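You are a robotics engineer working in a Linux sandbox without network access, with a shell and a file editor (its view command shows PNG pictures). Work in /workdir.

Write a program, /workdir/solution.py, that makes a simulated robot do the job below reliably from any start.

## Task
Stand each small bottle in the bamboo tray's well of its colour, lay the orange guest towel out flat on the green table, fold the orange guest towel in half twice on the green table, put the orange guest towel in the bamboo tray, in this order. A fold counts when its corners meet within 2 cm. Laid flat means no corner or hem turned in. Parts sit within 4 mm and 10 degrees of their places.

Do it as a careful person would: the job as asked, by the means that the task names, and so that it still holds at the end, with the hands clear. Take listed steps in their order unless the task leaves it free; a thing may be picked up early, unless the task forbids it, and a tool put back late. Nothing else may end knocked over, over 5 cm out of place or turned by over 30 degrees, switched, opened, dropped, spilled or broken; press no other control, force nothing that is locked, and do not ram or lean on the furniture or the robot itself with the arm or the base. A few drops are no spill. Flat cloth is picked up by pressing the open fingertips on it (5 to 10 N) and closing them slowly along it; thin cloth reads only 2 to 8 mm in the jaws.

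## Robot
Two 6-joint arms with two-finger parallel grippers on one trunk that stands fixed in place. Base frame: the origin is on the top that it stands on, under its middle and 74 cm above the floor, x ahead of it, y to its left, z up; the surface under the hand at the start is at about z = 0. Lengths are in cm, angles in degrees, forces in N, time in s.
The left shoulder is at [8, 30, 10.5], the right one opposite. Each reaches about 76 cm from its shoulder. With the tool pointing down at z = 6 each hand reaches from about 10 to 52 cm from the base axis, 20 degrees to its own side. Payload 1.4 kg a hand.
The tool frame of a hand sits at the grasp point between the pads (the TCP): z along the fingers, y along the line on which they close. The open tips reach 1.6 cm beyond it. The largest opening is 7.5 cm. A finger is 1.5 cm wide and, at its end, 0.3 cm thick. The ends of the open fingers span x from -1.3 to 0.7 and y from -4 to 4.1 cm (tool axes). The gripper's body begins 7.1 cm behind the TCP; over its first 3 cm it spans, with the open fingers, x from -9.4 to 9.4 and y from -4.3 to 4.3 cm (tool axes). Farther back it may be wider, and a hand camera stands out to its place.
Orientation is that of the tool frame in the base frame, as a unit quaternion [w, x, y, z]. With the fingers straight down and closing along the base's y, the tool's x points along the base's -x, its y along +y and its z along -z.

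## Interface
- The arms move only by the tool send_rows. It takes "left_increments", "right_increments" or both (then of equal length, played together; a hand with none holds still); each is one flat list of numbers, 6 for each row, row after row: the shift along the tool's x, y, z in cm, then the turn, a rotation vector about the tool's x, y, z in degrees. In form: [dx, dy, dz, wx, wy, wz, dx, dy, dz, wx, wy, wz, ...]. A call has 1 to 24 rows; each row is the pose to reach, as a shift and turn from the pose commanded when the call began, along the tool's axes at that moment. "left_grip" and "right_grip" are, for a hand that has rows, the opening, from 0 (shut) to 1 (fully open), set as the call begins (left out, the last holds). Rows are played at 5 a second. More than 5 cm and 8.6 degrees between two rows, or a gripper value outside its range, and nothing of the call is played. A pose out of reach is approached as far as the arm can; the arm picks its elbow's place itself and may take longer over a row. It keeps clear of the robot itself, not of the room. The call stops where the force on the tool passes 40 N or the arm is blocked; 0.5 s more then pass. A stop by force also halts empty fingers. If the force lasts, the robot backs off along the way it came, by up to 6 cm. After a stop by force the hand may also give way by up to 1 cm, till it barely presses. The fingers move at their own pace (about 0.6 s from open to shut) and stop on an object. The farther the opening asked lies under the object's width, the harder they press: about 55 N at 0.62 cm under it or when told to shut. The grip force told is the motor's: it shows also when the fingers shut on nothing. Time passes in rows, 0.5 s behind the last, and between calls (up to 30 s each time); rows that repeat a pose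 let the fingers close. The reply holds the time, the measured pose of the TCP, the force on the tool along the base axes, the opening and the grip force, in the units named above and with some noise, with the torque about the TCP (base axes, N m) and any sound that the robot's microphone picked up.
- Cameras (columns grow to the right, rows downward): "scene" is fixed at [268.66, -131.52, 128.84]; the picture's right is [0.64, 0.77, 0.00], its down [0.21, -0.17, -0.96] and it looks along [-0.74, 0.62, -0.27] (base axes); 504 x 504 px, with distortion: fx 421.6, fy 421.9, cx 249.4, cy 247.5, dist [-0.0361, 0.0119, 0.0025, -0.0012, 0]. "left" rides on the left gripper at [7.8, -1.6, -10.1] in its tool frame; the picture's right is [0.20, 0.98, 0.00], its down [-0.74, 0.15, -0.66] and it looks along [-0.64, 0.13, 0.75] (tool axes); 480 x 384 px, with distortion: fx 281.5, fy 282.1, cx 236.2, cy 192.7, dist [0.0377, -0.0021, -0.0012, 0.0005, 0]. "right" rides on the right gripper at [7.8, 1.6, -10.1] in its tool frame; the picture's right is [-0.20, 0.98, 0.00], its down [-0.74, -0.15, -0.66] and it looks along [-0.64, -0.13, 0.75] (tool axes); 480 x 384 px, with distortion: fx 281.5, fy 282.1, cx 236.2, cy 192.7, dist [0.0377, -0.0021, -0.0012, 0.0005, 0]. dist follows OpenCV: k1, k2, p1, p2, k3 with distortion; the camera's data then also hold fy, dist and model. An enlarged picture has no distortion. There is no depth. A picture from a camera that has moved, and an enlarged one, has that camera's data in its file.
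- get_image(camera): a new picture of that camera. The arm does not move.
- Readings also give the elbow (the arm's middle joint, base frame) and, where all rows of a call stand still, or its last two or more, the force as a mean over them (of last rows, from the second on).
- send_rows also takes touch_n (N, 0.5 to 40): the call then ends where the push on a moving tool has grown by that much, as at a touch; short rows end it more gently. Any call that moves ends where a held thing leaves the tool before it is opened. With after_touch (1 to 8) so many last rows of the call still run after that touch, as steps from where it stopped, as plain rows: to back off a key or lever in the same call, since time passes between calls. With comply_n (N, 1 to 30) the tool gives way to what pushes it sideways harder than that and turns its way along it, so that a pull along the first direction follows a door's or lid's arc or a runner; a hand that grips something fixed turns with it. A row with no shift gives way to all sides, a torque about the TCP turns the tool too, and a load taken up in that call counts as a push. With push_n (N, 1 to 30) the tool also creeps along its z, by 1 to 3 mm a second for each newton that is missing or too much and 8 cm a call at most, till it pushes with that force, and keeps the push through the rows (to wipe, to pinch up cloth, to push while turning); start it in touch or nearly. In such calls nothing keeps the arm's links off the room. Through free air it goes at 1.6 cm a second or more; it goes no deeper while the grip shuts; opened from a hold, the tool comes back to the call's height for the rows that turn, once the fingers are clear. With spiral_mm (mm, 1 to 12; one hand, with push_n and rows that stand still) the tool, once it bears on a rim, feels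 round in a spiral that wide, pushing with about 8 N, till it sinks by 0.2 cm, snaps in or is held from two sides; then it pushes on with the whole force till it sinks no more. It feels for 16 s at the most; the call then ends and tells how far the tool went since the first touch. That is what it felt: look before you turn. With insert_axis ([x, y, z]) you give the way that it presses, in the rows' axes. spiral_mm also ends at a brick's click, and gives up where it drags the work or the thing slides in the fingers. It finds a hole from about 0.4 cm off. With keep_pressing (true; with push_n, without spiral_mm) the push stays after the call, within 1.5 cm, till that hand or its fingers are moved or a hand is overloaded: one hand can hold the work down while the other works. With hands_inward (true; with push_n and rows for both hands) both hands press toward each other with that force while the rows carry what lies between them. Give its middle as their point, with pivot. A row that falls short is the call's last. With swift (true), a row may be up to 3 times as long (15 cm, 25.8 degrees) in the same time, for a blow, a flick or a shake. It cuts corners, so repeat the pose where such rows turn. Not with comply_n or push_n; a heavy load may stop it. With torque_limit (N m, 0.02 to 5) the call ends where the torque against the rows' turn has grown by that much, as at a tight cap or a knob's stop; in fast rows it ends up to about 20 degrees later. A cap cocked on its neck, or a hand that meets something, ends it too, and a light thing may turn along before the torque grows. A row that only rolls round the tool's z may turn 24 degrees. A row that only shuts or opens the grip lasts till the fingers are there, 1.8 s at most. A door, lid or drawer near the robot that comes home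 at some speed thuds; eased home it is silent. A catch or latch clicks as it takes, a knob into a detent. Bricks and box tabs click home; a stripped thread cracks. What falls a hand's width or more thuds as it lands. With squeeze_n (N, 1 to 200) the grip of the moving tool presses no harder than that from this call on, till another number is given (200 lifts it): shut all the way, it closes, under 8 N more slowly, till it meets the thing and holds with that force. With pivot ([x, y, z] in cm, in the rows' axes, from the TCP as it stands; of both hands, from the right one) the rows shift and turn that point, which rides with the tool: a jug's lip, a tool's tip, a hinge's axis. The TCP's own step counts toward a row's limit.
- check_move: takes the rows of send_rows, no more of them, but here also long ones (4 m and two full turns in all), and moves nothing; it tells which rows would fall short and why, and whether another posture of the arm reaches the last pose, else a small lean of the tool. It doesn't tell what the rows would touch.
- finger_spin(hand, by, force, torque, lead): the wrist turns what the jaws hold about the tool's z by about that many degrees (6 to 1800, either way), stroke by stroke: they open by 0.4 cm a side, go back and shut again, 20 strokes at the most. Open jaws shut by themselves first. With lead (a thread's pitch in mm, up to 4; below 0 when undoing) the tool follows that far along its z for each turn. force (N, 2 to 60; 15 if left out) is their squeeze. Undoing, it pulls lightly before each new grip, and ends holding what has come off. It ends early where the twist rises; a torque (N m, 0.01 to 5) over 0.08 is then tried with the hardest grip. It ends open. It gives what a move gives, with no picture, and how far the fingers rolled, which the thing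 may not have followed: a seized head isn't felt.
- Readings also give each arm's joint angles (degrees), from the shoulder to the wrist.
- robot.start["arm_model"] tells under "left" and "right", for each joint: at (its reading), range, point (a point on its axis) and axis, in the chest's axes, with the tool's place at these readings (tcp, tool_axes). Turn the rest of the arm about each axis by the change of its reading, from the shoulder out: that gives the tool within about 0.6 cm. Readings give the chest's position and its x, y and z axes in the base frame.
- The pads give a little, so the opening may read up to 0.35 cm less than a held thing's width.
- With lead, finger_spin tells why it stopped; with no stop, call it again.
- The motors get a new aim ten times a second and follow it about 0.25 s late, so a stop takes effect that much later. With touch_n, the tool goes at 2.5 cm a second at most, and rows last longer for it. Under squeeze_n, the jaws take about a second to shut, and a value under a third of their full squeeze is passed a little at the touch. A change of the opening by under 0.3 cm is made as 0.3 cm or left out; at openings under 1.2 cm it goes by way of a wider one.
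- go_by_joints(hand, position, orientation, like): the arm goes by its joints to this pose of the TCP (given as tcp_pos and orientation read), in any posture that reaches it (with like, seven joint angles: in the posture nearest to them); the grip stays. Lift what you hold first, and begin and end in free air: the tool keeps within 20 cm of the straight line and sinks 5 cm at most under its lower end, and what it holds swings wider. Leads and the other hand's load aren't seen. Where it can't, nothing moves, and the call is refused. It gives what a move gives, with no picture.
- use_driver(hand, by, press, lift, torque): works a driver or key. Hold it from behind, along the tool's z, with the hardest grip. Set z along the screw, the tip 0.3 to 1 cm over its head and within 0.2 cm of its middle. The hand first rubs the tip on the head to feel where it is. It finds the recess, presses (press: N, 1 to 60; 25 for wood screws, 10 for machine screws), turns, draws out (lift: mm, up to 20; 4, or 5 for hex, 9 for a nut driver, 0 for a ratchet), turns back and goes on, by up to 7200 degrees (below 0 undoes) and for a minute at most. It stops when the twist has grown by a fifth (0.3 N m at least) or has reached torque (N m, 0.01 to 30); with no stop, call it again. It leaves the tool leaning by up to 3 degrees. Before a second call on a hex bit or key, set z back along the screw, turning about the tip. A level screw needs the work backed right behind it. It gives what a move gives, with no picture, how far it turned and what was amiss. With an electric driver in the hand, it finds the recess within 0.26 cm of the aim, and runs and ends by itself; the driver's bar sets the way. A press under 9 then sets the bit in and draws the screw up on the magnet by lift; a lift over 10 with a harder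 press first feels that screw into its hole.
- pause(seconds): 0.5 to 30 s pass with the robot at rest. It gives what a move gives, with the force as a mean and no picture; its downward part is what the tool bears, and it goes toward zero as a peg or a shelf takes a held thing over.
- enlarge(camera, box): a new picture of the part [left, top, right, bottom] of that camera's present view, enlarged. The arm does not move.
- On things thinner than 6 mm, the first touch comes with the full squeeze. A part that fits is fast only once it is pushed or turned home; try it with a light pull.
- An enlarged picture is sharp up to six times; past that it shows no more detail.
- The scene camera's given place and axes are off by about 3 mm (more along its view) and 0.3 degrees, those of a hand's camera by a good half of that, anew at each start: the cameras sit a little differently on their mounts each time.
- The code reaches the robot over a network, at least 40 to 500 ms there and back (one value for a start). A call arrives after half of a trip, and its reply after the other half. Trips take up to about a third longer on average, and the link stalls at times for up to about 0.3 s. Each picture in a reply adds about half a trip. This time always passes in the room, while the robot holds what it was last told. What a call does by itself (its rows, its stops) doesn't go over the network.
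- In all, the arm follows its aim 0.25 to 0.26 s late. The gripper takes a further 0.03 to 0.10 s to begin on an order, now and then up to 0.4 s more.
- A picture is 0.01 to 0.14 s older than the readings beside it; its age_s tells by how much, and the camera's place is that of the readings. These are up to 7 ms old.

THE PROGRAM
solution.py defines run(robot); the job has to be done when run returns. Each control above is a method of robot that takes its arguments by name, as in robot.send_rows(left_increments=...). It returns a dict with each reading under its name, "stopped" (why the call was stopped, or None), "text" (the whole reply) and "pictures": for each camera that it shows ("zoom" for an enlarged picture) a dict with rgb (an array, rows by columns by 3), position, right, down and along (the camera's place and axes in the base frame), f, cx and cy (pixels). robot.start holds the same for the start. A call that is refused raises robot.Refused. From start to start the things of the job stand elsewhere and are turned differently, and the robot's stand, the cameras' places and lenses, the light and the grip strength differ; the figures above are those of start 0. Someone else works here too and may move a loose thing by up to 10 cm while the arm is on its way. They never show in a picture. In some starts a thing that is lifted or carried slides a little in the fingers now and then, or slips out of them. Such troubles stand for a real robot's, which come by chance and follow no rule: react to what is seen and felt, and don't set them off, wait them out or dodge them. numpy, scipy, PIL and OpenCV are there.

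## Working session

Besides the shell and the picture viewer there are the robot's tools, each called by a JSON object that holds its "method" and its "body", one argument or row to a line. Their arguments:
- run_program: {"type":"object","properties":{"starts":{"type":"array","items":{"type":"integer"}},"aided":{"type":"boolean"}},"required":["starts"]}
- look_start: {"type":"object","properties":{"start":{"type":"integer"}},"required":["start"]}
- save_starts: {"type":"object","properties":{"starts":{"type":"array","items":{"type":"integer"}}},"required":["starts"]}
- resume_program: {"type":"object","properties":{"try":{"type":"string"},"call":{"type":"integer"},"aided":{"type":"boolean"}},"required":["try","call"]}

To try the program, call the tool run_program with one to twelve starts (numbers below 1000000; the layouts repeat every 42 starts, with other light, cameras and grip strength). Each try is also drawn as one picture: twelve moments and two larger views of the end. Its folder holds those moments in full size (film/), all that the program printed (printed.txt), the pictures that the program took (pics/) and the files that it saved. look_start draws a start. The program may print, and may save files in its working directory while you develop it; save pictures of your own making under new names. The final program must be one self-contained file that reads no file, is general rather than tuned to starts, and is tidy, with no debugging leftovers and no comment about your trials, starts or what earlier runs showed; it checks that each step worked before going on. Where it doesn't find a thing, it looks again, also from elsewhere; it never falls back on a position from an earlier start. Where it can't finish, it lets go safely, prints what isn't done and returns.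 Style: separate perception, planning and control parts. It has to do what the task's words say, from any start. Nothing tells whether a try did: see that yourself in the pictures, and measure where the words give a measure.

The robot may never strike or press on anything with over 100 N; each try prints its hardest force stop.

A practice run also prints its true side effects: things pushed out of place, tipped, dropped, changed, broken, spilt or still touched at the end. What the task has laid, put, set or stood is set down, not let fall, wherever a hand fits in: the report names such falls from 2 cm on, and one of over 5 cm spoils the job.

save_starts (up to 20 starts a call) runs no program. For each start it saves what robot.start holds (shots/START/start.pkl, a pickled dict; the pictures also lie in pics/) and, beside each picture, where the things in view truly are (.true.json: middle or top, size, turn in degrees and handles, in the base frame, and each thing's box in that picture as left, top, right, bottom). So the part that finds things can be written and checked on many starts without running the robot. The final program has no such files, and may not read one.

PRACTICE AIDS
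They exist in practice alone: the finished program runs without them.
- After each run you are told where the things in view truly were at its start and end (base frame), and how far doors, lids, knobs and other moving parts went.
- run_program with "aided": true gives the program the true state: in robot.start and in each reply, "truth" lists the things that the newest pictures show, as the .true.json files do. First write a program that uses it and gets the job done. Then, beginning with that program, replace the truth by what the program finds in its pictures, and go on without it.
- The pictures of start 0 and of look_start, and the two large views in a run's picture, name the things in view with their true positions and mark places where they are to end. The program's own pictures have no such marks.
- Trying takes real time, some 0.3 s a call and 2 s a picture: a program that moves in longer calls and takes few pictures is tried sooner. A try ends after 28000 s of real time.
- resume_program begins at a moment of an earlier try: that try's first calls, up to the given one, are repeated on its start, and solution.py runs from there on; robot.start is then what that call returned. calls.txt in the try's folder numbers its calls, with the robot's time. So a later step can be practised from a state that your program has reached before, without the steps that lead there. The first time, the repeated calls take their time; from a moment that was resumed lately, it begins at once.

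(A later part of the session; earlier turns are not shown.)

```bash
cd /workdir; cat src/20_perception.py src/22_map.py
```

```text
# ======================================================================================
# Perception: pictures, bottles, wells and the calibration from them
# ======================================================================================

LOG_CHANNELS = np.array([[1 / 3, -0.5, 1.0], [1 / 3, 1.0, 0.0], [1 / 3, -0.5, -1.0]], np.float32)
TABLE_SHADE = np.array([-0.5, 0.185, 0.075])
COLOURS = {"yellow": (33, 68, 0.56), "green": (92, 150, 0.46), "blue": (200, 245, 0.38),
           "purple": (255, 305, 0.36), "pink": (310, 360, 0.18)}
SHADES = {**COLOURS, "table": (66, 150, 0.12, 0.4, 0.3), "towel": (4, 31, 0.45), "bamboo": (31, 52, 0.3),
          "label": (-1, 70, -1, 0.25, 0.55), "ground": (60, 170, 0.1, 0.7, 0.12)}
PICTURE_SIZE = np.array([480, 384])


def to_hsv(image):
    return cv2.cvtColor(image, cv2.COLOR_RGB2HSV).transpose(2, 0, 1)


def shade_mask(hsv, hue_low, hue_high, least_saturation, most_saturation=1.1, least_value=0.15):
    hue, saturation, value = hsv
    return ((hue > hue_low) & (hue < hue_high) & (saturation > least_saturation)
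            & (saturation < most_saturation) & (value > least_value))


class Camera:
    """A hand's camera; it keeps the white balance that it finds from the table's colour."""

    def __init__(self, arm, picture):
        self.arm = arm
        self.lens = np.array([[picture["f"], 0, picture["cx"]], [0, picture["fy"], picture["cy"]], [0, 0, 1.0]])
        self.distortion = np.array(picture["dist"], float)
        self.table = TABLE_SHADE

    def balanced(self, rgb):
        """The picture with its brightness, warmth and strength of colour set by the table's."""
        logs = np.log((rgb.astype(np.float32) + 3) / 258) @ LOG_CHANNELS
        light, green, warm = np.moveaxis(cv2.blur(logs, (5, 5)), -1, 0)
        table = (light > -1.2) & (green > 0.075) & (green < 0.33) & (np.abs(warm - TABLE_SHADE[2]) < 0.27)
        if table.mean() > 0.04:
            self.table = np.median(logs[table], axis=0)
        strength = np.clip(TABLE_SHADE[1] / self.table[1], 0.75, 1.8)
        logs = (logs - self.table) * [1, strength, strength] + TABLE_SHADE
        return np.exp(logs @ np.linalg.inv(LOG_CHANNELS)).astype(np.float32)

    def project(self, pose, points):
        local = (np.asarray(points, float) - pose[0]) @ pose[1]
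        x, y = np.moveaxis(local[..., :2] / np.maximum(local[..., 2:], 1e-3), -1, 0)
        k1, k2, p1, p2, k3 = self.distortion
        square = np.minimum(x * x + y * y, 2.0)
        radial = 1 + square * (k1 + square * (k2 + square * k3))
        bent = np.stack([x * radial + 2 * p1 * x * y + p2 * (square + 2 * x * x),
                         y * radial + 2 * p2 * x * y + p1 * (square + 2 * y * y)], -1)
        bent[(local[..., 2] < 1) | (square >= 2.0)] = 9.0
        return bent * np.diag(self.lens)[:2] + self.lens[:2, 2]


class View:
    """One picture; its pose follows the arm's calibration as that improves."""

    def __init__(self, camera, picture):
        self.camera = camera
        self.joints = camera.arm.picture_joints(picture)
        self.image = camera.balanced(picture["rgb"])
        self.hsv = to_hsv(cv2.GaussianBlur(self.image, (0, 0), 0.7))

    @property
    def pose(self):
        return self.camera.arm.camera(self.joints)

    def mask(self, shade):
        mask = shade_mask(self.hsv, *SHADES[shade])
        if shade in ("yellow", "bamboo"):
            mask &= (self.hsv[0] + 45 * self.hsv[1] > 74) == (shade == "yellow")
        return mask.astype(np.float32)

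    def project(self, points):
        return self.camera.project(self.pose, points)

    def on_plane(self, pixels, z):
        place, axes = self.pose
        flat = cv2.undistortPoints(np.array(pixels, float).reshape(-1, 1, 2), self.camera.lens, self.camera.distortion)
        rays = np.column_stack([flat[:, 0], np.ones(len(flat))]) @ axes.T
        points = place + rays * (z - place[2]) / np.minimum(rays[:, 2:], -1e-3)
        return points.reshape(np.shape(pixels)[:-1] + (3,))

    def sample(self, layer, points):
        """The layer's values where these points appear; zero outside the picture."""
        pixels = self.project(points).astype(np.float32)
        rows = pixels.reshape(len(pixels), -1, 2)
        return cv2.remap(layer, rows[..., 0], rows[..., 1], cv2.INTER_LINEAR).reshape(pixels.shape[:-1] + layer.shape[2:])

    def patches(self, shade, z, least_pixels=12):
        """Where the patches of a shade lie on a level plane, within the arms' reach."""
        joined = cv2.dilate(self.mask(shade).astype(np.uint8), np.ones((5, 5), np.uint8))
        count, labels, _, centres = cv2.connectedComponentsWithStats(joined)
        sizes = np.bincount(labels.ravel(), self.mask(shade).ravel(), count)
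        places = [self.on_plane(centres[i], z) for i in np.argsort(-sizes)[:4] if sizes[i] >= least_pixels]
        return [place for place in places if 0 < place[0] < 70 and abs(place[1]) < 75]


def plane_grid(centre, reach, step, z):
    ticks = np.arange(-reach, reach + step / 2, step)
    return at_height(np.stack(np.meshgrid(centre[0] + ticks, centre[1] + ticks, indexing="ij"), -1), z)


def disc_kernel(inner, outer, step):
    ticks = np.arange(-round(outer / step), round(outer / step) + 1) * step
    radii = np.hypot(*np.meshgrid(ticks, ticks))
    kernel = ((radii >= inner) & (radii <= outer)).astype(np.float32)
    return kernel / kernel.sum()


def fit_circle(view, centre, radius, usable=None, rays=48):
    """Moves a level circle onto the edge near it; gives its centre and the share of it that fits."""
    spokes = at_height(direction(np.arange(rays) * 360 / rays), 0)
    model = np.column_stack([spokes[:, :2], np.ones(rays)])
    growth, index = 0.0, np.arange(rays)
    for reach in (0.3, 0.24, 0.22):
        ticks = np.linspace(-reach, reach, 25)
        profile = view.sample(view.image, centre + spokes[:, None] * (radius + growth + ticks)[:, None])
        slope = norm(ndimage.gaussian_filter1d(profile, 1.5, axis=1, order=1))
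        peak = slope[:, 1:-1].argmax(axis=1) + 1
        before, top, after = (slope[index, peak + k] for k in (-1, 0, 1))
        between = np.clip(0.5 * (before - after) / np.minimum(before - 2 * top + after, -1e-9), -1, 1)
        misses = ticks[peak] + between * (ticks[1] - ticks[0])
        valid = (top >= before) & (top >= after) & (profile.max(axis=2).min(axis=1) > 0.02)
        if usable is not None:
            valid &= usable(centre, spokes)
        change = np.zeros(3)
        for tolerance in (reach, 0.12, 0.06, 0.05):
            weights = valid * np.minimum(top / (np.median(top) + 1e-9), 1) / (1 + ((misses - model @ change) / tolerance) ** 2)
            change = np.linalg.solve(model.T @ (model * weights[:, None]) + np.diag([0.01, 0.01, 2.0]),
                                     model.T @ (weights * misses) - [0, 0, 2.0 * growth])
        centre, growth = centre + [change[0], change[1], 0], growth + change[2]
    return centre, np.mean(valid & (np.abs(misses - model @ change) < 0.07))


def find_cap(view, colour, z, near=None, reach=6.0):
    """The centre of the cap of a standing bottle, whose top is at this height, or None."""
    mask = view.mask(colour)
    brightness = mask * view.hsv[2]
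    spokes = at_height(direction(np.arange(0, 360, 15)), 0)
    found = []
    for centre in view.patches(colour, z, 40) if near is None else [near]:
        grid = plane_grid(centre, reach, 0.1, z)
        places = grid[cv2.filter2D(view.sample(mask, grid), -1, disc_kernel(0, 0.9, 0.1)) > 0.93][:30000]
        if len(places):
            inner, outer = (view.sample(brightness, places[:, None] + spokes * (CAP_RADIUS + by)) for by in (-0.17, 0.17))
            away = spokes[:, :2] @ ((places - view.pose[0])[:, :2] / (view.pose[0][2] - z)).T
            clear_behind = 1 - (view.sample(mask, places[:, None] + spokes * 1.5) * np.clip(away.T * 4 - 0.8, 0, 1)).mean(axis=1) * 4
            scores = np.clip((inner - outer) / inner.mean(axis=1)[:, None] / 0.15, -1, 1).mean(axis=1) + clear_behind + inner.mean(axis=1)
            found.append((scores.max(), places[scores.argmax()]))
    if not found:
        return None
    centre, share = fit_circle(view, max(found, key=lambda entry: entry[0])[1], CAP_RADIUS)
    rim = view.sample(view.hsv[2], centre + spokes * (CAP_RADIUS + 0.4))
    return centre if share > 0.6 and rim.min() > 0 else None


def find_well(view, colour, near=None, reach=4.0, least_share=0.7):
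    """The centre of the mouth of the well with a ring of this colour, or None."""
    mask = view.mask(colour)
    found = []
    for centre in view.patches(colour, TRAY_TOP) if near is None else [near]:
        grid = plane_grid(centre, reach + RING_RADIUS, 0.1, TRAY_TOP)
        seen = view.sample(mask, grid)
        scores = (cv2.filter2D(seen, -1, disc_kernel(WELL_RADIUS + 0.1, RING_RADIUS - 0.1, 0.1), borderType=0)
                  - cv2.filter2D(seen, -1, disc_kernel(0, WELL_RADIUS - 0.2, 0.1), borderType=0))
        found.append((scores.max(), grid.reshape(-1, 3)[scores.argmax()]))
    score, centre = max(found, key=lambda entry: entry[0], default=(0, None))
    if score < 0.35:
        return None

    def open_rim(centre, spokes):
        return ((view.sample(mask, centre + spokes * (WELL_RADIUS + 0.25)) > 0.2)
                & (view.sample(mask, centre + spokes * (WELL_RADIUS - 0.3)) < 0.5))

    centre, share = fit_circle(view, centre, WELL_RADIUS, open_rim)
    return centre if share > least_share else None


def measure_slide(before, after, held):
    """How far a held bottle has slid down between two views, by its label; None if it has also tilted."""
    arm = before.camera.arm
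    facing = unit(arm.camera_place - held.axis * (arm.camera_place @ held.axis))
    surface = BOTTLE_RADIUS * direction(np.arange(-45, 46, 5)) @ [facing, np.cross(held.axis, facing)]
    step, highest = 0.05, LABEL_TOP + 0.8

    def unwrapped(view, top, bottom):
        place, axes = arm.pose(view.joints)
        points = place + (held.point(np.arange(top, bottom, -step))[:, None] + surface) @ axes.T
        return cv2.GaussianBlur(view.sample(view.image.min(axis=2), points), (0, 0), 1.5)

    scores = cv2.matchTemplate(unwrapped(after, highest + 0.5, -1.5), unwrapped(before, highest, LABEL_FOOT - 0.4),
                               cv2.TM_CCOEFF_NORMED)[:, 0]
    return scores.argmax() * step - 0.5 if scores.max() > 0.6 else None


def triangulate(origins, targets):
    """The point nearest to the lines of sight, and its distance from each."""
    rays = unit(targets - origins)
    squash = np.eye(3) - rays[:, :, None] * rays[:, None]
    point = np.linalg.lstsq(squash.sum(axis=0), np.einsum("nij,nj->i", squash, origins), rcond=None)[0]
    return point, norm(np.einsum("nij,nj->ni", squash, point - origins))


def find_standing_bottle(views, colour, near):
    """The bottle near a place, if several views agree on a cap at the height of one that stands."""
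    cap, reach = at_height(near, BOTTLE_HEIGHT + GREY_TRAY_FLOOR), 10.0
    for _ in range(2):
        seen = [(view.pose[0], find_cap(view, colour, cap[2], cap, reach)) for view in views]
        seen = np.array([pair for pair in seen if pair[1] is not None])
        if len(seen) < 2:
            return None
        cap, misses = triangulate(seen[:, 0], seen[:, 1])
        while misses.max() > 0.35 and len(seen) > 2:
            seen = np.delete(seen, misses.argmax(), axis=0)
            cap, misses = triangulate(seen[:, 0], seen[:, 1])
        levels = np.array([0.0, GREY_TRAY_FLOOR, TRAY_FLOOR, TRAY_TOP]) + BOTTLE_HEIGHT
        level = levels[np.abs(levels - cap[2]).argmin()]
        if misses.max() > 0.35 or abs(level - cap[2]) > 1.0:
            return None
        cap, reach = at_height(cap, level), 2.5
    return bottle_under(cap)


def find_lying_bottle(views, colour, near):
    """The bottle near a place, matched by its coloured head and its label as they look from above."""
    step, height = 0.2, BOTTLE_RADIUS + 0.5
    grid = plane_grid(near, 12, step, height)
    heads, labels = (np.mean([view.sample(view.mask(shade), grid) for view in views], axis=0) for shade in (colour, "label"))
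    offsets = plane_grid((0, 0), 5, step, 0)[..., :2]
    found = []
    for yaw in range(0, 360, 4):
        length, side = offsets @ direction(yaw) + BOTTLE_HEIGHT / 2, np.abs(offsets @ across(direction(yaw)))
        within = side < np.where(length > 6.2, CAP_RADIUS, BOTTLE_RADIUS)
        foot, label, head = (within & (length > low) & (length < high)
                             for low, high in itertools.pairwise((0, LABEL_FOOT, LABEL_TOP, BOTTLE_HEIGHT)))
        kernel = np.where(head, 1.0, np.where(foot, 0.2, -0.5)) / head.sum()
        scores = cv2.filter2D(heads, -1, kernel, borderType=0) + cv2.filter2D(labels, -1, 0.4 * label / label.sum(), borderType=0)
        axis = at_height(direction(yaw), 0)
        found.append((scores.max(), Bottle(grid.reshape(-1, 3)[scores.argmax()] - axis * BOTTLE_HEIGHT / 2, axis)))
    score, bottle = max(found, key=lambda entry: entry[0])
    return bottle if score > 0.55 else None


@dataclass
class Sighting:
    view: View
    name: tuple
    pixel: np.ndarray
    height: float

    def place(self):
        return self.view.on_plane(self.pixel, self.height)


def sight_landmarks(view):
    """The wells and the caps of the bottles in the grey tray that this view shows."""
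    places = {}
    for colour in COLOURS:
        places["well", colour] = find_well(view, colour)
        places["cap", colour] = find_cap(view, colour, GREY_TRAY_FLOOR + BOTTLE_HEIGHT)
    return [Sighting(view, name, view.project(place), place[2]) for name, place in places.items() if place is not None]


def agreed_places(sightings):
    """For each landmark, the place that lies nearest to all its sightings."""
    places = {}
    for name in {sighting.name for sighting in sightings}:
        seen = np.array([sighting.place() for sighting in sightings if sighting.name == name])
        places[name] = seen[np.minimum(norm(seen[:, None] - seen), 8).sum(axis=1).argmin()]
    return places


def calibrate(arms, sightings):
    """Fits joint offsets, camera mounts and landmarks; gives the landmarks and each miss in pixels."""
    guess = agreed_places(sightings)
    names = sorted(guess)
    which = np.array([names.index(sighting.name) for sighting in sightings])
    heights = np.array([guess[name][2] for name in names])
    unknowns = len(ERROR_SPREAD) * len(arms)
    groups = []
    for arm in arms:
        own = [i for i, sighting in enumerate(sightings) if sighting.view.camera.arm is arm]
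        if own:
            groups.append((sightings[own[0]].view.camera, own, np.array([sightings[i].view.joints for i in own])))
    pixels = np.array([sighting.pixel for sighting in sightings])

    def landmarks(values):
        return at_height(values[unknowns:].reshape(-1, 2), heights)

    def misses(values):
        for arm, errors in zip(arms, values[:unknowns].reshape(len(arms), -1)):
            arm.set_errors(errors)
        shown = np.zeros_like(pixels)
        for camera, own, joints in groups:
            place, axes = camera.arm.camera(joints)
            shown[own] = camera.project((place[:, None], axes), landmarks(values)[which[own], None])[:, 0]
        return shown - pixels

    values = np.concatenate([arm.errors for arm in arms] + [guess[name][:2] for name in names])
    for tolerance in (40.0, 15.0, 5.0, 2.0, 1.2, 1.2):
        weights = 0.8 / max(tolerance / 4, 1) / np.sqrt(1 + (norm(misses(values)) / tolerance) ** 2)
        values = least_squares(lambda tried: np.concatenate([(misses(tried) * weights[:, None]).ravel(),
                                                             tried[:unknowns]]), values, max_nfev=8).x
    return dict(zip(names, landmarks(values))), norm(misses(values))


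MAP_STEP, MAP_ORIGIN = 0.5, np.array([-6.0, -84.0])
MAP_CELLS = at_height(MAP_ORIGIN + np.moveaxis(np.indices((150, 345)), 0, -1) * MAP_STEP, 0)


def round_kernel(radius):
    return cv2.getStructuringElement(cv2.MORPH_ELLIPSE, (2 * radius + 1, 2 * radius + 1))


def closed(mask, radius):
    return cv2.morphologyEx(mask.astype(np.uint8), cv2.MORPH_CLOSE, round_kernel(radius)) > 0


def opened(mask, radius):
    return cv2.morphologyEx(mask.astype(np.uint8), cv2.MORPH_OPEN, round_kernel(radius)) > 0


def largest_part(mask):
    labels, count = ndimage.label(mask)
    return labels == 1 + np.bincount(labels.ravel())[1:].argmax() if count else mask


def distance_from(mask, step=MAP_STEP):
    """A function that gives the level distance of points from the marked cells; negative inside."""
    field = np.full(mask.shape, 99.0)
    if mask.any():
        field = (ndimage.distance_transform_edt(~mask) - ndimage.distance_transform_edt(mask) + mask - 0.5) * step

    def lookup(points):
        cells = (np.asarray(points)[..., :2] - MAP_ORIGIN) / step
        return ndimage.map_coordinates(field, cells.reshape(-1, 2).T, order=1, mode="nearest").reshape(cells.shape[:-1])

    return lookup


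class TableMap:
    """The table from above: what is bare, what the towel covers and where other things stand."""

    def __init__(self, views):
        bare = np.zeros(MAP_CELLS.shape[:2], bool)
        towel, bamboo = np.zeros((2,) + bare.shape)
        for view in views:
            rays = view.pose[0] - MAP_CELLS
            steep = rays[..., 2] / norm(rays) > 0.45
            bare |= steep & (view.sample(view.mask("table"), MAP_CELLS) > 0.9)
            towel += steep * view.sample(view.mask("towel"), MAP_CELLS)
            bamboo += steep * view.sample(view.mask("bamboo"), MAP_CELLS)
        self.towel = largest_part(opened((towel > 0.5 + bamboo) & ~bare, 2))
        free = closed(opened(closed(bare | self.towel, 2), 4), 2)
        top = np.zeros(free.shape, np.uint8)
        cv2.fillConvexPoly(top, cv2.convexHull(cv2.findNonZero(free.astype(np.uint8))), 1)
        self.room = distance_from(~free)
        self.inside = distance_from(top == 0)
        self.clutter = Block(TRAY_TOP, distance_from(opened((top > 0) & ~free, 2)))
        self.heap = Block(7.0, distance_from(self.towel))


class Tray:
    """The bamboo tray, placed by its row of wells; `along` points from the wells to the bed."""

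    def __init__(self, wells, views):
        self.wells = dict(wells)
        places = np.array(list(wells.values()))[:, :2]
        middle = places.mean(axis=0)
        sides = np.outer([1, -1], across(np.linalg.svd(places - middle)[2][0]))
        probes = at_height(middle + sides[:, None] * np.arange(5, 25)[:, None], TRAY_FLOOR)
        self.along = sides[sum(view.sample(view.mask("bamboo"), probes).sum(axis=1) for view in views).argmax()]
        self.centre = middle + WELL_ROW_OFFSET * self.along
        self.bed = self.centre + BED_OFFSET * self.along
        self.block = Block(TRAY_TOP, self.side_distance)

    def local(self, points):
        return (points[..., :2] - self.centre) @ np.column_stack([self.along, across(self.along)])

    def side_distance(self, points):
        beyond = np.abs(self.local(points)) - [TRAY_LENGTH / 2, TRAY_WIDTH / 2]
        return norm(np.maximum(beyond, 0)) + np.minimum(beyond.max(axis=-1), 0)


def looks_bare(view, spot):
    points = plane_grid(spot, 2.5, 0.5, 0)
    return view.sample(view.mask("towel") + view.mask("bamboo") / 5, points).mean() < 0.08


def fit_plane_move(pairs):
    """The turn and shift on which most (before, after) pairs of points agree, as a function, or None."""
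    def fitted(before, after):
        before, after = before @ [1, 1j], after @ [1, 1j]
        twist = np.exp(1j * np.angle(np.sum((after - after.mean()) * np.conj(before - before.mean()))))

        def move(points):
            moved = (points[..., :2] @ [1, 1j] - before.mean()) * twist + after.mean()
            return np.stack([moved.real, moved.imag], -1)

        return move

    votes = [norm(fitted(*np.stack(two, 1))(pairs[:, 0]) - pairs[:, 1]) < 0.5
             for two in itertools.combinations(pairs, 2) if norm(two[0][0] - two[1][0]) > 6]
    agreed = pairs[max(votes, key=np.sum, default=np.zeros(len(pairs), bool))]
    return fitted(agreed[:, 0], agreed[:, 1]) if len(agreed) > 3 else None
```

```bash
cd /workdir; cat src/30_planning.py src/40_control.py src/45_skills.py src/50_survey.py
```

```text
# ======================================================================================
# Planning: where to look from and how to get there
# ======================================================================================

TRAVEL_FLOOR, TRAVEL_GAP, HOVER = 9.0, 2.0, 13.0
PARKED = np.array([0.0, -5.0, 95.0, 80.0, 0.0, 0.0])
LOADED_SHOULDER = -25.0
JOINT_COST = np.array([1.5, 1.5, 1.2, 1.0, 1.0, 0.7])


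def nearest_hand(place):
    return "left" if place[1] > 0 else "right"


def parked(hand):
    return PARKED + [25 * SIDE[hand], 0, 0, 0, 0, 0]


def joint_distance(first, second):
    return norm((first - second) * JOINT_COST)


def plan_travel(start, goal, clearance, random):
    """A joint path that keeps clear; near its ends the gap may be as small as it is there."""
    ends = np.array([start, goal])
    end_gaps = clearance(ends)

    def is_clear(joints):
        needed = np.minimum((end_gaps - 0.3 + 0.03 * joint_distance(joints[:, None], ends)).min(axis=1), TRAVEL_GAP)
        return clearance(joints) >= needed

    share = random.uniform(size=(400, 2, 1))
    nodes = start + share[:, 0] * (goal - start)
    nodes[:, 1:4] += share[:, 1] * (PARKED - nodes)[:, 1:4]
    nodes = np.clip(nodes + random.normal(size=(400, 6)) * np.linspace(2, 40, 400)[:, None], JOINT_LOW + 3, JOINT_HIGH - 3)
    nodes = np.vstack([ends, nodes[is_clear(nodes)][::2]])
    costs = joint_distance(nodes[:, None], nodes) + 5
    for _ in range(1500):
        previous = dijkstra(costs, indices=1, return_predecessors=True)[1]
        if previous[0] < 0:
            break
        route = [0]
        while route[-1] != 1:
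            route.append(previous[route[-1]])
        legs = [np.linspace(nodes[a], nodes[b], 3 + int(costs[a, b] / 4)) for a, b in zip(route, route[1:])]
        blocked = [(a, b) for a, b, leg in zip(route, route[1:], legs) if not is_clear(leg).all()]
        if not blocked:
            return np.vstack(legs)
        for a, b in blocked:
            costs[a, b] = costs[b, a] = np.inf
    raise Setback("no clear way for the arm")


def view_candidates(arm, targets, distances, steepness, clearance, random, count=30000):
    """Postures that aim the camera at the targets from above, at least `steepness` degrees steep."""
    targets = np.atleast_2d(targets)
    low, high = random.uniform(size=(2, count, 1)) ** 2 * 0.5
    aims = targets.mean(axis=0) + (low + high) * (targets[random.integers(len(targets), size=count)] - targets.mean(axis=0))
    slants = np.degrees(np.arccos(random.uniform(np.sin(np.radians(steepness)), 1, count)))
    sight = turn(2, random.uniform(0, 360, count)) @ turn(1, 180 - slants) @ turn(2, random.uniform(0, 360, count))
    places = aims - sight[..., 2] * random.uniform(*distances, (count, 1))
    cameras = sight @ turn(1, random.uniform(-25, 25, count)) @ turn(0, random.uniform(-26, 12, count))
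    axes = cameras @ arm.camera_axes.T
    joints = arm.solve(places - axes @ arm.camera_place, axes)
    joints = joints[(arm.joint_margin(joints) > 5) & (joints[:, 1] > LOADED_SHOULDER)][:2500]
    return joints[clearance(joints) > TRAVEL_GAP][:900]


def visibility(camera, joints, targets, opening=FULL_OPENING, hiding=None):
    """For each posture and target: is it inside the picture, with no finger or sphere before it?"""
    arm = camera.arm
    places, axes = arm.camera(joints)
    pixels = camera.project((places[:, None], axes), targets)
    shown = ((pixels > 14) & (pixels < [PICTURE_SIZE[0] - 14, 285])).all(axis=-1)
    spheres = arm.spheres(joints, opening)[2][:, :10]
    if hiding is not None:
        spheres = np.concatenate([spheres, np.broadcast_to(hiding, (len(joints),) + hiding.shape)], axis=1)
    rays, centres = targets - places[:, None], spheres[..., :3] - places[:, None]
    along = unit(rays) @ np.swapaxes(centres, 1, 2)
    hidden = (norm(centres)[:, None] ** 2 - along ** 2 < (spheres[:, None, :, 3] + 0.25) ** 2) & (along > 0)
    return shown & ~(hidden & (along < norm(rays)[..., None])).any(axis=-1)


def sharpness(arm, joints, targets):
    """For each posture and target, how finely the table shows there; 1 is straight down from 30 cm."""
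    rays = arm.camera(joints)[0][:, None] - targets
    return 30 * rays[..., 2] / norm(rays) ** 2


def diverse(joints, count, start):
    """Postures that differ from each other as much as possible, in a short order."""
    chosen = [int(joint_distance(joints, start).argmin())]
    while len(chosen) < min(count, len(joints)):
        chosen.append(int(norm((joints[:, None] - joints[chosen]) / joints.std(axis=0)).min(axis=1).argmax()))
    tour = [chosen.pop(0)]
    while chosen:
        tour.append(chosen.pop(int(joint_distance(joints[chosen], joints[tour[-1]]).argmin())))
    return joints[tour]

# ======================================================================================
# Control: paths played as rows, touching, gripping
# ======================================================================================

ROW_TURN, ROWS_PER_CALL = 7.2, 24
FAST, SLOW = 4.0, 1.5


class Motion:
    """Drives the arms in true poses, through their calibrated models."""

    def __init__(self, robot):
        self.robot = robot
        self.readings = robot.start
        self.arms = {hand: Arm(hand, robot.start) for hand in HANDS}

    def joints(self, hand):
        return self.arms[hand].read_joints(*tool_reading(self.readings, hand))

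    def pose(self, hand):
        return self.arms[hand].pose(self.joints(hand))

    def width(self, hand):
        return self.readings[hand + "_width"]

    def force(self, hand):
        return np.array(self.readings.get(hand + "_mean force") or self.readings[hand + "_wrist_force"])

    def play(self, rows, grips=None, **options):
        """Plays up to 24 rows of joints a hand, from where the hands are; False if it was stopped."""
        for hand, joints in rows.items():
            origin, frame = tool_reading(self.readings, hand)
            places, axes = self.arms[hand].read_pose(joints)
            steps = np.hstack([(places - origin) @ frame, to_rotvec(frame.T @ axes)])
            options[hand + "_increments"] = steps.ravel().tolist()
        for hand, opening in (grips or {}).items():
            options[hand + "_grip"] = float(np.clip(opening / FULL_OPENING, 0, 1))
        try:
            self.readings = self.robot.send_rows(**options)
        except self.robot.Refused as refusal:
            raise Setback(f"a move was refused: {refusal}") from None
        return not self.readings["stopped"]

    def follow(self, paths, pace=FAST, grips=None, **options):
        """Follows finely sampled joint paths together, at `pace` cm a row at most."""
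        paths = {hand: resampled(path, 6 * len(path)) for hand, path in paths.items()}
        efforts = []
        for hand, path in paths.items():
            places, axes = self.arms[hand].read_pose(path)
            turns = norm(to_rotvec(np.swapaxes(axes[:-1], -1, -2) @ axes[1:]))
            efforts.append(np.maximum(norm(np.diff(places, axis=0)) / pace, turns / ROW_TURN))
        progress = np.concatenate([[0], np.cumsum(np.max(efforts, axis=0) + 1e-9)])
        calls = int(np.ceil(progress[-1] / (ROWS_PER_CALL - 2)))
        count = int(np.ceil(progress[-1] / calls)) + 2
        speeds = np.minimum(np.minimum(np.arange(1, count + 1), np.arange(count, 0, -1)), 3)
        for call in range(calls):
            marks = (call + np.cumsum(speeds) / speeds.sum()) * progress[-1] / calls
            rows = {}
            for hand, path in paths.items():
                rows[hand] = np.column_stack([np.interp(marks, progress, joint) for joint in path.T])
                rows[hand] += np.linspace(1, 0, count + 1)[1:, None] ** 2 * (self.joints(hand) - [
                    np.interp(call * progress[-1] / calls, progress, joint) for joint in path.T])
            if not self.play(rows, grips, **options):
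                return False
            if any(norm(self.pose(hand)[0] - self.arms[hand].pose(joints[-1])[0]) > 3.5 for hand, joints in rows.items()):
                return False
        return True

    def line(self, hand, waypoints):
        """The joint path straight through (place, axes) waypoints; axes of None are kept."""
        place, axes = self.pose(hand)
        share = np.linspace(0, 1, 25)[1:, None]
        places, frames = [place[None]], [axes[None]]
        for goal, goal_axes in waypoints:
            goal_axes = axes if goal_axes is None else goal_axes
            places.append(place + share * (goal - place))
            frames.append(axes @ from_rotvec(share * to_rotvec(axes.T @ goal_axes)))
            place, axes = goal, goal_axes
        return self.arms[hand].reach(np.concatenate(places), np.concatenate(frames))

    def glide(self, waypoints, pace=FAST, grips=None, **options):
        return self.follow({hand: self.line(hand, way) for hand, way in waypoints.items()}, pace, grips, **options)

    def shift(self, shifts, pace=SLOW, grips=None, **options):
        return self.glide({hand: [(self.pose(hand)[0] + by, None)] for hand, by in shifts.items()},
                          pace, grips, **options)

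    def hold_still(self, hands, rows=3, grips=None, **options):
        return self.play({hand: np.tile(self.joints(hand), (rows, 1)) for hand in hands}, grips, **options)

    def set_jaws(self, grips, rows=3, **options):
        return self.hold_still(grips, rows, grips, **options)

    def settle(self, hand, place, axes, within=0.07):
        """Creeps up on a pose until the readings agree with it or something resists; gives the miss."""
        for _ in range(4):
            if norm(self.pose(hand)[0] - place) < within or norm(self.force(hand)) > 7:
                break
            self.glide({hand: [(place, axes)]}, SLOW)
        return norm(self.pose(hand)[0] - place)


class Skills(Motion):
    """Moves that need a plan: travelling, looking, reaching down."""

    def __init__(self, robot):
        super().__init__(robot)
        self.cameras = {hand: Camera(self.arms[hand], robot.start["pictures"][hand]) for hand in HANDS}
        self.random = np.random.default_rng(0)

    def body(self, hand):
        return self.arms[hand].all_spheres(self.joints(hand), self.width(hand))

    def clearance(self, hand, floor=TRAVEL_FLOOR, **more):
        neighbour = self.body(OTHER[hand])
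        return lambda joints: self.arms[hand].clearance(joints, neighbour=neighbour, floor=floor, **more)

    def rise(self, hand, height=HOVER):
        place = self.pose(hand)[0]
        if place[2] < height - 1:
            self.glide({hand: [(at_height(place, height), None)]})

    def travel(self, hand, goal, opening=None):
        """Takes an empty hand over everything on the table to a posture."""
        self.rise(hand)
        path = plan_travel(self.joints(hand), goal, self.clearance(hand), self.random)
        moved = self.follow({hand: path}, grips=None if opening is None else {hand: opening})
        if not moved or joint_distance(self.joints(hand), goal) > 15:
            raise Setback(f"the {hand} arm was stopped on its way")

    def park(self, hand):
        """Draws an arm back to its own side."""
        try:
            self.travel(hand, parked(hand), FULL_OPENING)
        except Setback:
            self.unfold(hand)
            self.travel(hand, parked(hand), FULL_OPENING)

    def unfold(self, hand):
        """Frees an arm that has come too close to the robot: up, and away from its shoulder."""
        arm, joints = self.arms[hand], self.joints(hand)
        tries = joints + self.random.normal(size=(300, 6)) * 12
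        tries = tries[(arm.joint_margin(tries) > 2) & (arm.pose(tries)[0][:, 2] > self.pose(hand)[0][2])]
        gaps = self.clearance(hand, 0.0)(np.linspace(joints, tries, 5)[1:]).sum(axis=0)
        if len(tries):
            self.follow({hand: np.linspace(joints, tries[gaps.argmax()], 12)}, SLOW)

    def snap(self, hand):
        return View(self.cameras[hand], self.robot.get_image(camera=hand)["pictures"][hand])

    def view_from(self, hand, joints):
        self.travel(hand, joints, FULL_OPENING)
        self.hold_still([hand], 1)
        return self.snap(hand)

    def viewpoints(self, hand, targets, distances, steepness):
        """Postures to look from, with what each shows of the targets and how finely."""
        arm = self.arms[hand]
        joints = view_candidates(arm, targets, distances, steepness, self.clearance(hand), self.random)
        shown = visibility(self.cameras[hand], joints, targets, hiding=self.body(OTHER[hand]))
        return joints, shown, sharpness(arm, joints, targets)

# ======================================================================================
# The job
# ======================================================================================


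def persist(step, attempts, recover=None):
    """Runs a step until it works out, with a recovery before each new attempt."""
    for attempt in range(attempts):
        try:
            if attempt and recover:
                recover()
            return step()
        except Setback as setback:
            if attempt == attempts - 1:
                raise
            print(f"Trying again: {setback}.")


class Scene:
    """What the robot knows of the table, and the looking that keeps it up to date."""

    def __init__(self, skills):
        self.skills = skills
        self.table = self.tray = None
        self.bottles = {}

    def blocks(self, without=None):
        bottles = [bottle.block() for colour, bottle in self.bottles.items() if colour != without]
        clutter = self.table.clutter
        if without is not None and not self.bottles[without].stands:
            clutter = clutter.without(self.bottles[without].block(), 5.5)
        return [clutter, self.tray.block] + bottles

    def is_seated(self, colour):
        bottle = self.bottles[colour]
        return bottle.stands and norm(bottle.foot - at_height(self.tray.wells[colour], TRAY_FLOOR)) < 0.9

    def cover(self, hand, cells, most, distances=(35, 60)):
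        """Views by one hand that together show as many of these points as they can."""
        joints, shown, fineness = self.skills.viewpoints(hand, cells, distances, 45)
        shown &= fineness > 0.3
        views = []
        while len(views) < most and shown.sum(axis=1).max(initial=0) > len(cells) / 80:
            best = (shown.sum(axis=1) / len(cells) - joint_distance(joints, self.skills.joints(hand)) / 6000).argmax()
            views.append(self.skills.view_from(hand, joints[best]))
            shown = shown & ~shown[best]
        return views

    def scan(self):
        """Views of the whole workspace, each arm covering its own side."""
        views = []
        for hand in HANDS:
            cells = at_height(np.mgrid[6:66:4, -8:72:4].reshape(2, -1).T * [1, SIDE[hand]], 0)
            views += self.cover(hand, cells[norm(cells - self.skills.arms[hand].base) > 14], 5)
            self.skills.park(hand)
        return views

    def study(self, hand, places, count, distances, steepness):
        """Views of some points from very different postures."""
        joints, shown, _ = self.skills.viewpoints(hand, places, distances, steepness)
        if not shown.any():
            return []
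        share = shown.mean(axis=1)
        postures = diverse(joints[share >= 0.8 * share.max()], count, self.skills.joints(hand))
        return [self.skills.view_from(hand, posture) for posture in postures]

    def survey(self):
        """Finds the wells and the bottles, calibrates both arms on them and maps the table."""
        arms = list(self.skills.arms.values())
        scan = self.scan()
        sightings = [sighting for view in scan for sighting in sight_landmarks(view)]
        places = agreed_places(sightings)
        groups = [np.array([place for name, place in places.items() if name[0] == kind]) for kind in ("well", "cap")]
        if not all(len(group) for group in groups):
            raise Setback("the wells or the bottles are not to be seen")
        for hand in HANDS:
            near, far = sorted(groups, key=lambda group: -SIDE[hand] * group[:, 1].mean())
            views = self.study(hand, near, 9, (18, 40), 45) + self.study(hand, far, 2, (28, 50), 35)
            sightings += [sighting for view in views for sighting in sight_landmarks(view)]
            self.skills.park(hand)
        places, misses = calibrate(arms, sightings)
        if np.mean(misses < 3) < 0.8 or len(places) < 2 * len(COLOURS):
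            raise Setback("the views of the wells and the bottles do not agree")
        self.bottles = {colour: bottle_under(places["cap", colour]) for colour in COLOURS}
        self.tray = Tray({colour: places["well", colour] for colour in COLOURS}, scan)
        self.table = TableMap(scan)

    def sight_wells(self, views, reach):
        """Pairs of where a well was and where its ring, or the bottle in it, shows now."""
        pairs = []
        for view, (colour, well) in itertools.product(views, self.tray.wells.items()):
            seen = find_well(view, colour, well, reach, 0.45)
            if seen is None and self.is_seated(colour):
                seen = find_cap(view, colour, TRAY_FLOOR + BOTTLE_HEIGHT, well, reach + 1)
            if seen is not None:
                pairs.append((well[:2], seen[:2]))
        return np.array(pairs).reshape(-1, 2, 2)

    def find_tray(self):
        """Looks for the row of wells again; bottles that stand in it have moved with it."""
        seated = [colour for colour in COLOURS if self.is_seated(colour)]
        for spread in (5, 12):
            wells = np.array(list(self.tray.wells.values()))
            hand = nearest_hand(wells.mean(axis=0))
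            around = (wells[[0, -1], None] + at_height(spread * direction(np.arange(0, 360, 90)), 0)).reshape(-1, 3)
            views = self.study(hand, np.vstack([wells, around]), 3, (22, 45), 50)
            self.skills.park(hand)
            move = fit_plane_move(self.sight_wells(views, 13))
            if move is not None:
                self.tray = Tray({colour: at_height(move(well), TRAY_TOP) for colour, well in self.tray.wells.items()}, views)
                self.bottles.update({colour: Bottle(at_height(self.tray.wells[colour], TRAY_FLOOR), UP) for colour in seated})
                return
        raise Setback("the wells are not to be seen")

    def find_bottle(self, colour, scan):
        """Looks for a bottle where it last was, then wherever its colour shows."""
        last = self.bottles[colour].point(GRIP_HEIGHT)
        patches = [place for view in scan for place in view.patches(colour, 3.0, 25)]
        places = [last] + sorted(patches, key=lambda place: norm(place - last))
        for _ in range(4):
            if not places:
                break
            place, hand = places[0], nearest_hand(places[0])
            targets = np.vstack([plane_grid(place, 4, 4, z).reshape(-1, 3) for z in (0, BOTTLE_HEIGHT)])
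            views = self.study(hand, targets, 4, (20, 36), 58)
            self.skills.park(hand)
            bottle = views and (find_standing_bottle(views, colour, place) or find_lying_bottle(views, colour, place))
            if bottle:
                self.bottles[colour] = bottle
                return
            places = [other for other in places if norm((other - place)[:2]) > 6]
        raise Setback(f"the {colour} bottle is not to be seen")

    def review(self):
        """Maps the table anew and looks for the tray and for each bottle that is not where it was."""
        scan = self.scan()
        self.table = TableMap(scan)
        self.find_tray()
        for colour, bottle in self.bottles.items():
            caps = [find_cap(view, colour, bottle.cap[2], bottle.cap, 2.0) for view in scan if bottle.stands]
            if not self.is_seated(colour) and not any(cap is not None and norm(cap - bottle.cap) < 0.5 for cap in caps):
                self.find_bottle(colour, scan)

    def map_middle(self):
        """Maps the table between the arms anew, with second looks at what has not shown bare."""
        views, cells = [], at_height(np.mgrid[6:64:2, -50:51:2].reshape(2, -1).T, 0)
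        cells = cells[(self.table.inside(cells) > -1) | (cells[:, 0] < 30)]
        for most in (3, 2):
            for hand in HANDS:
                views += self.cover(hand, cells[cells[:, 1] * SIDE[hand] * (most - 2.5) > -4], most)
                self.skills.park(hand)
            self.table = TableMap(views)
            cells = cells[(self.table.room(cells) < 0) & (cells[:, 0] < 32) & (self.tray.side_distance(cells) > 0)]
        return views
```

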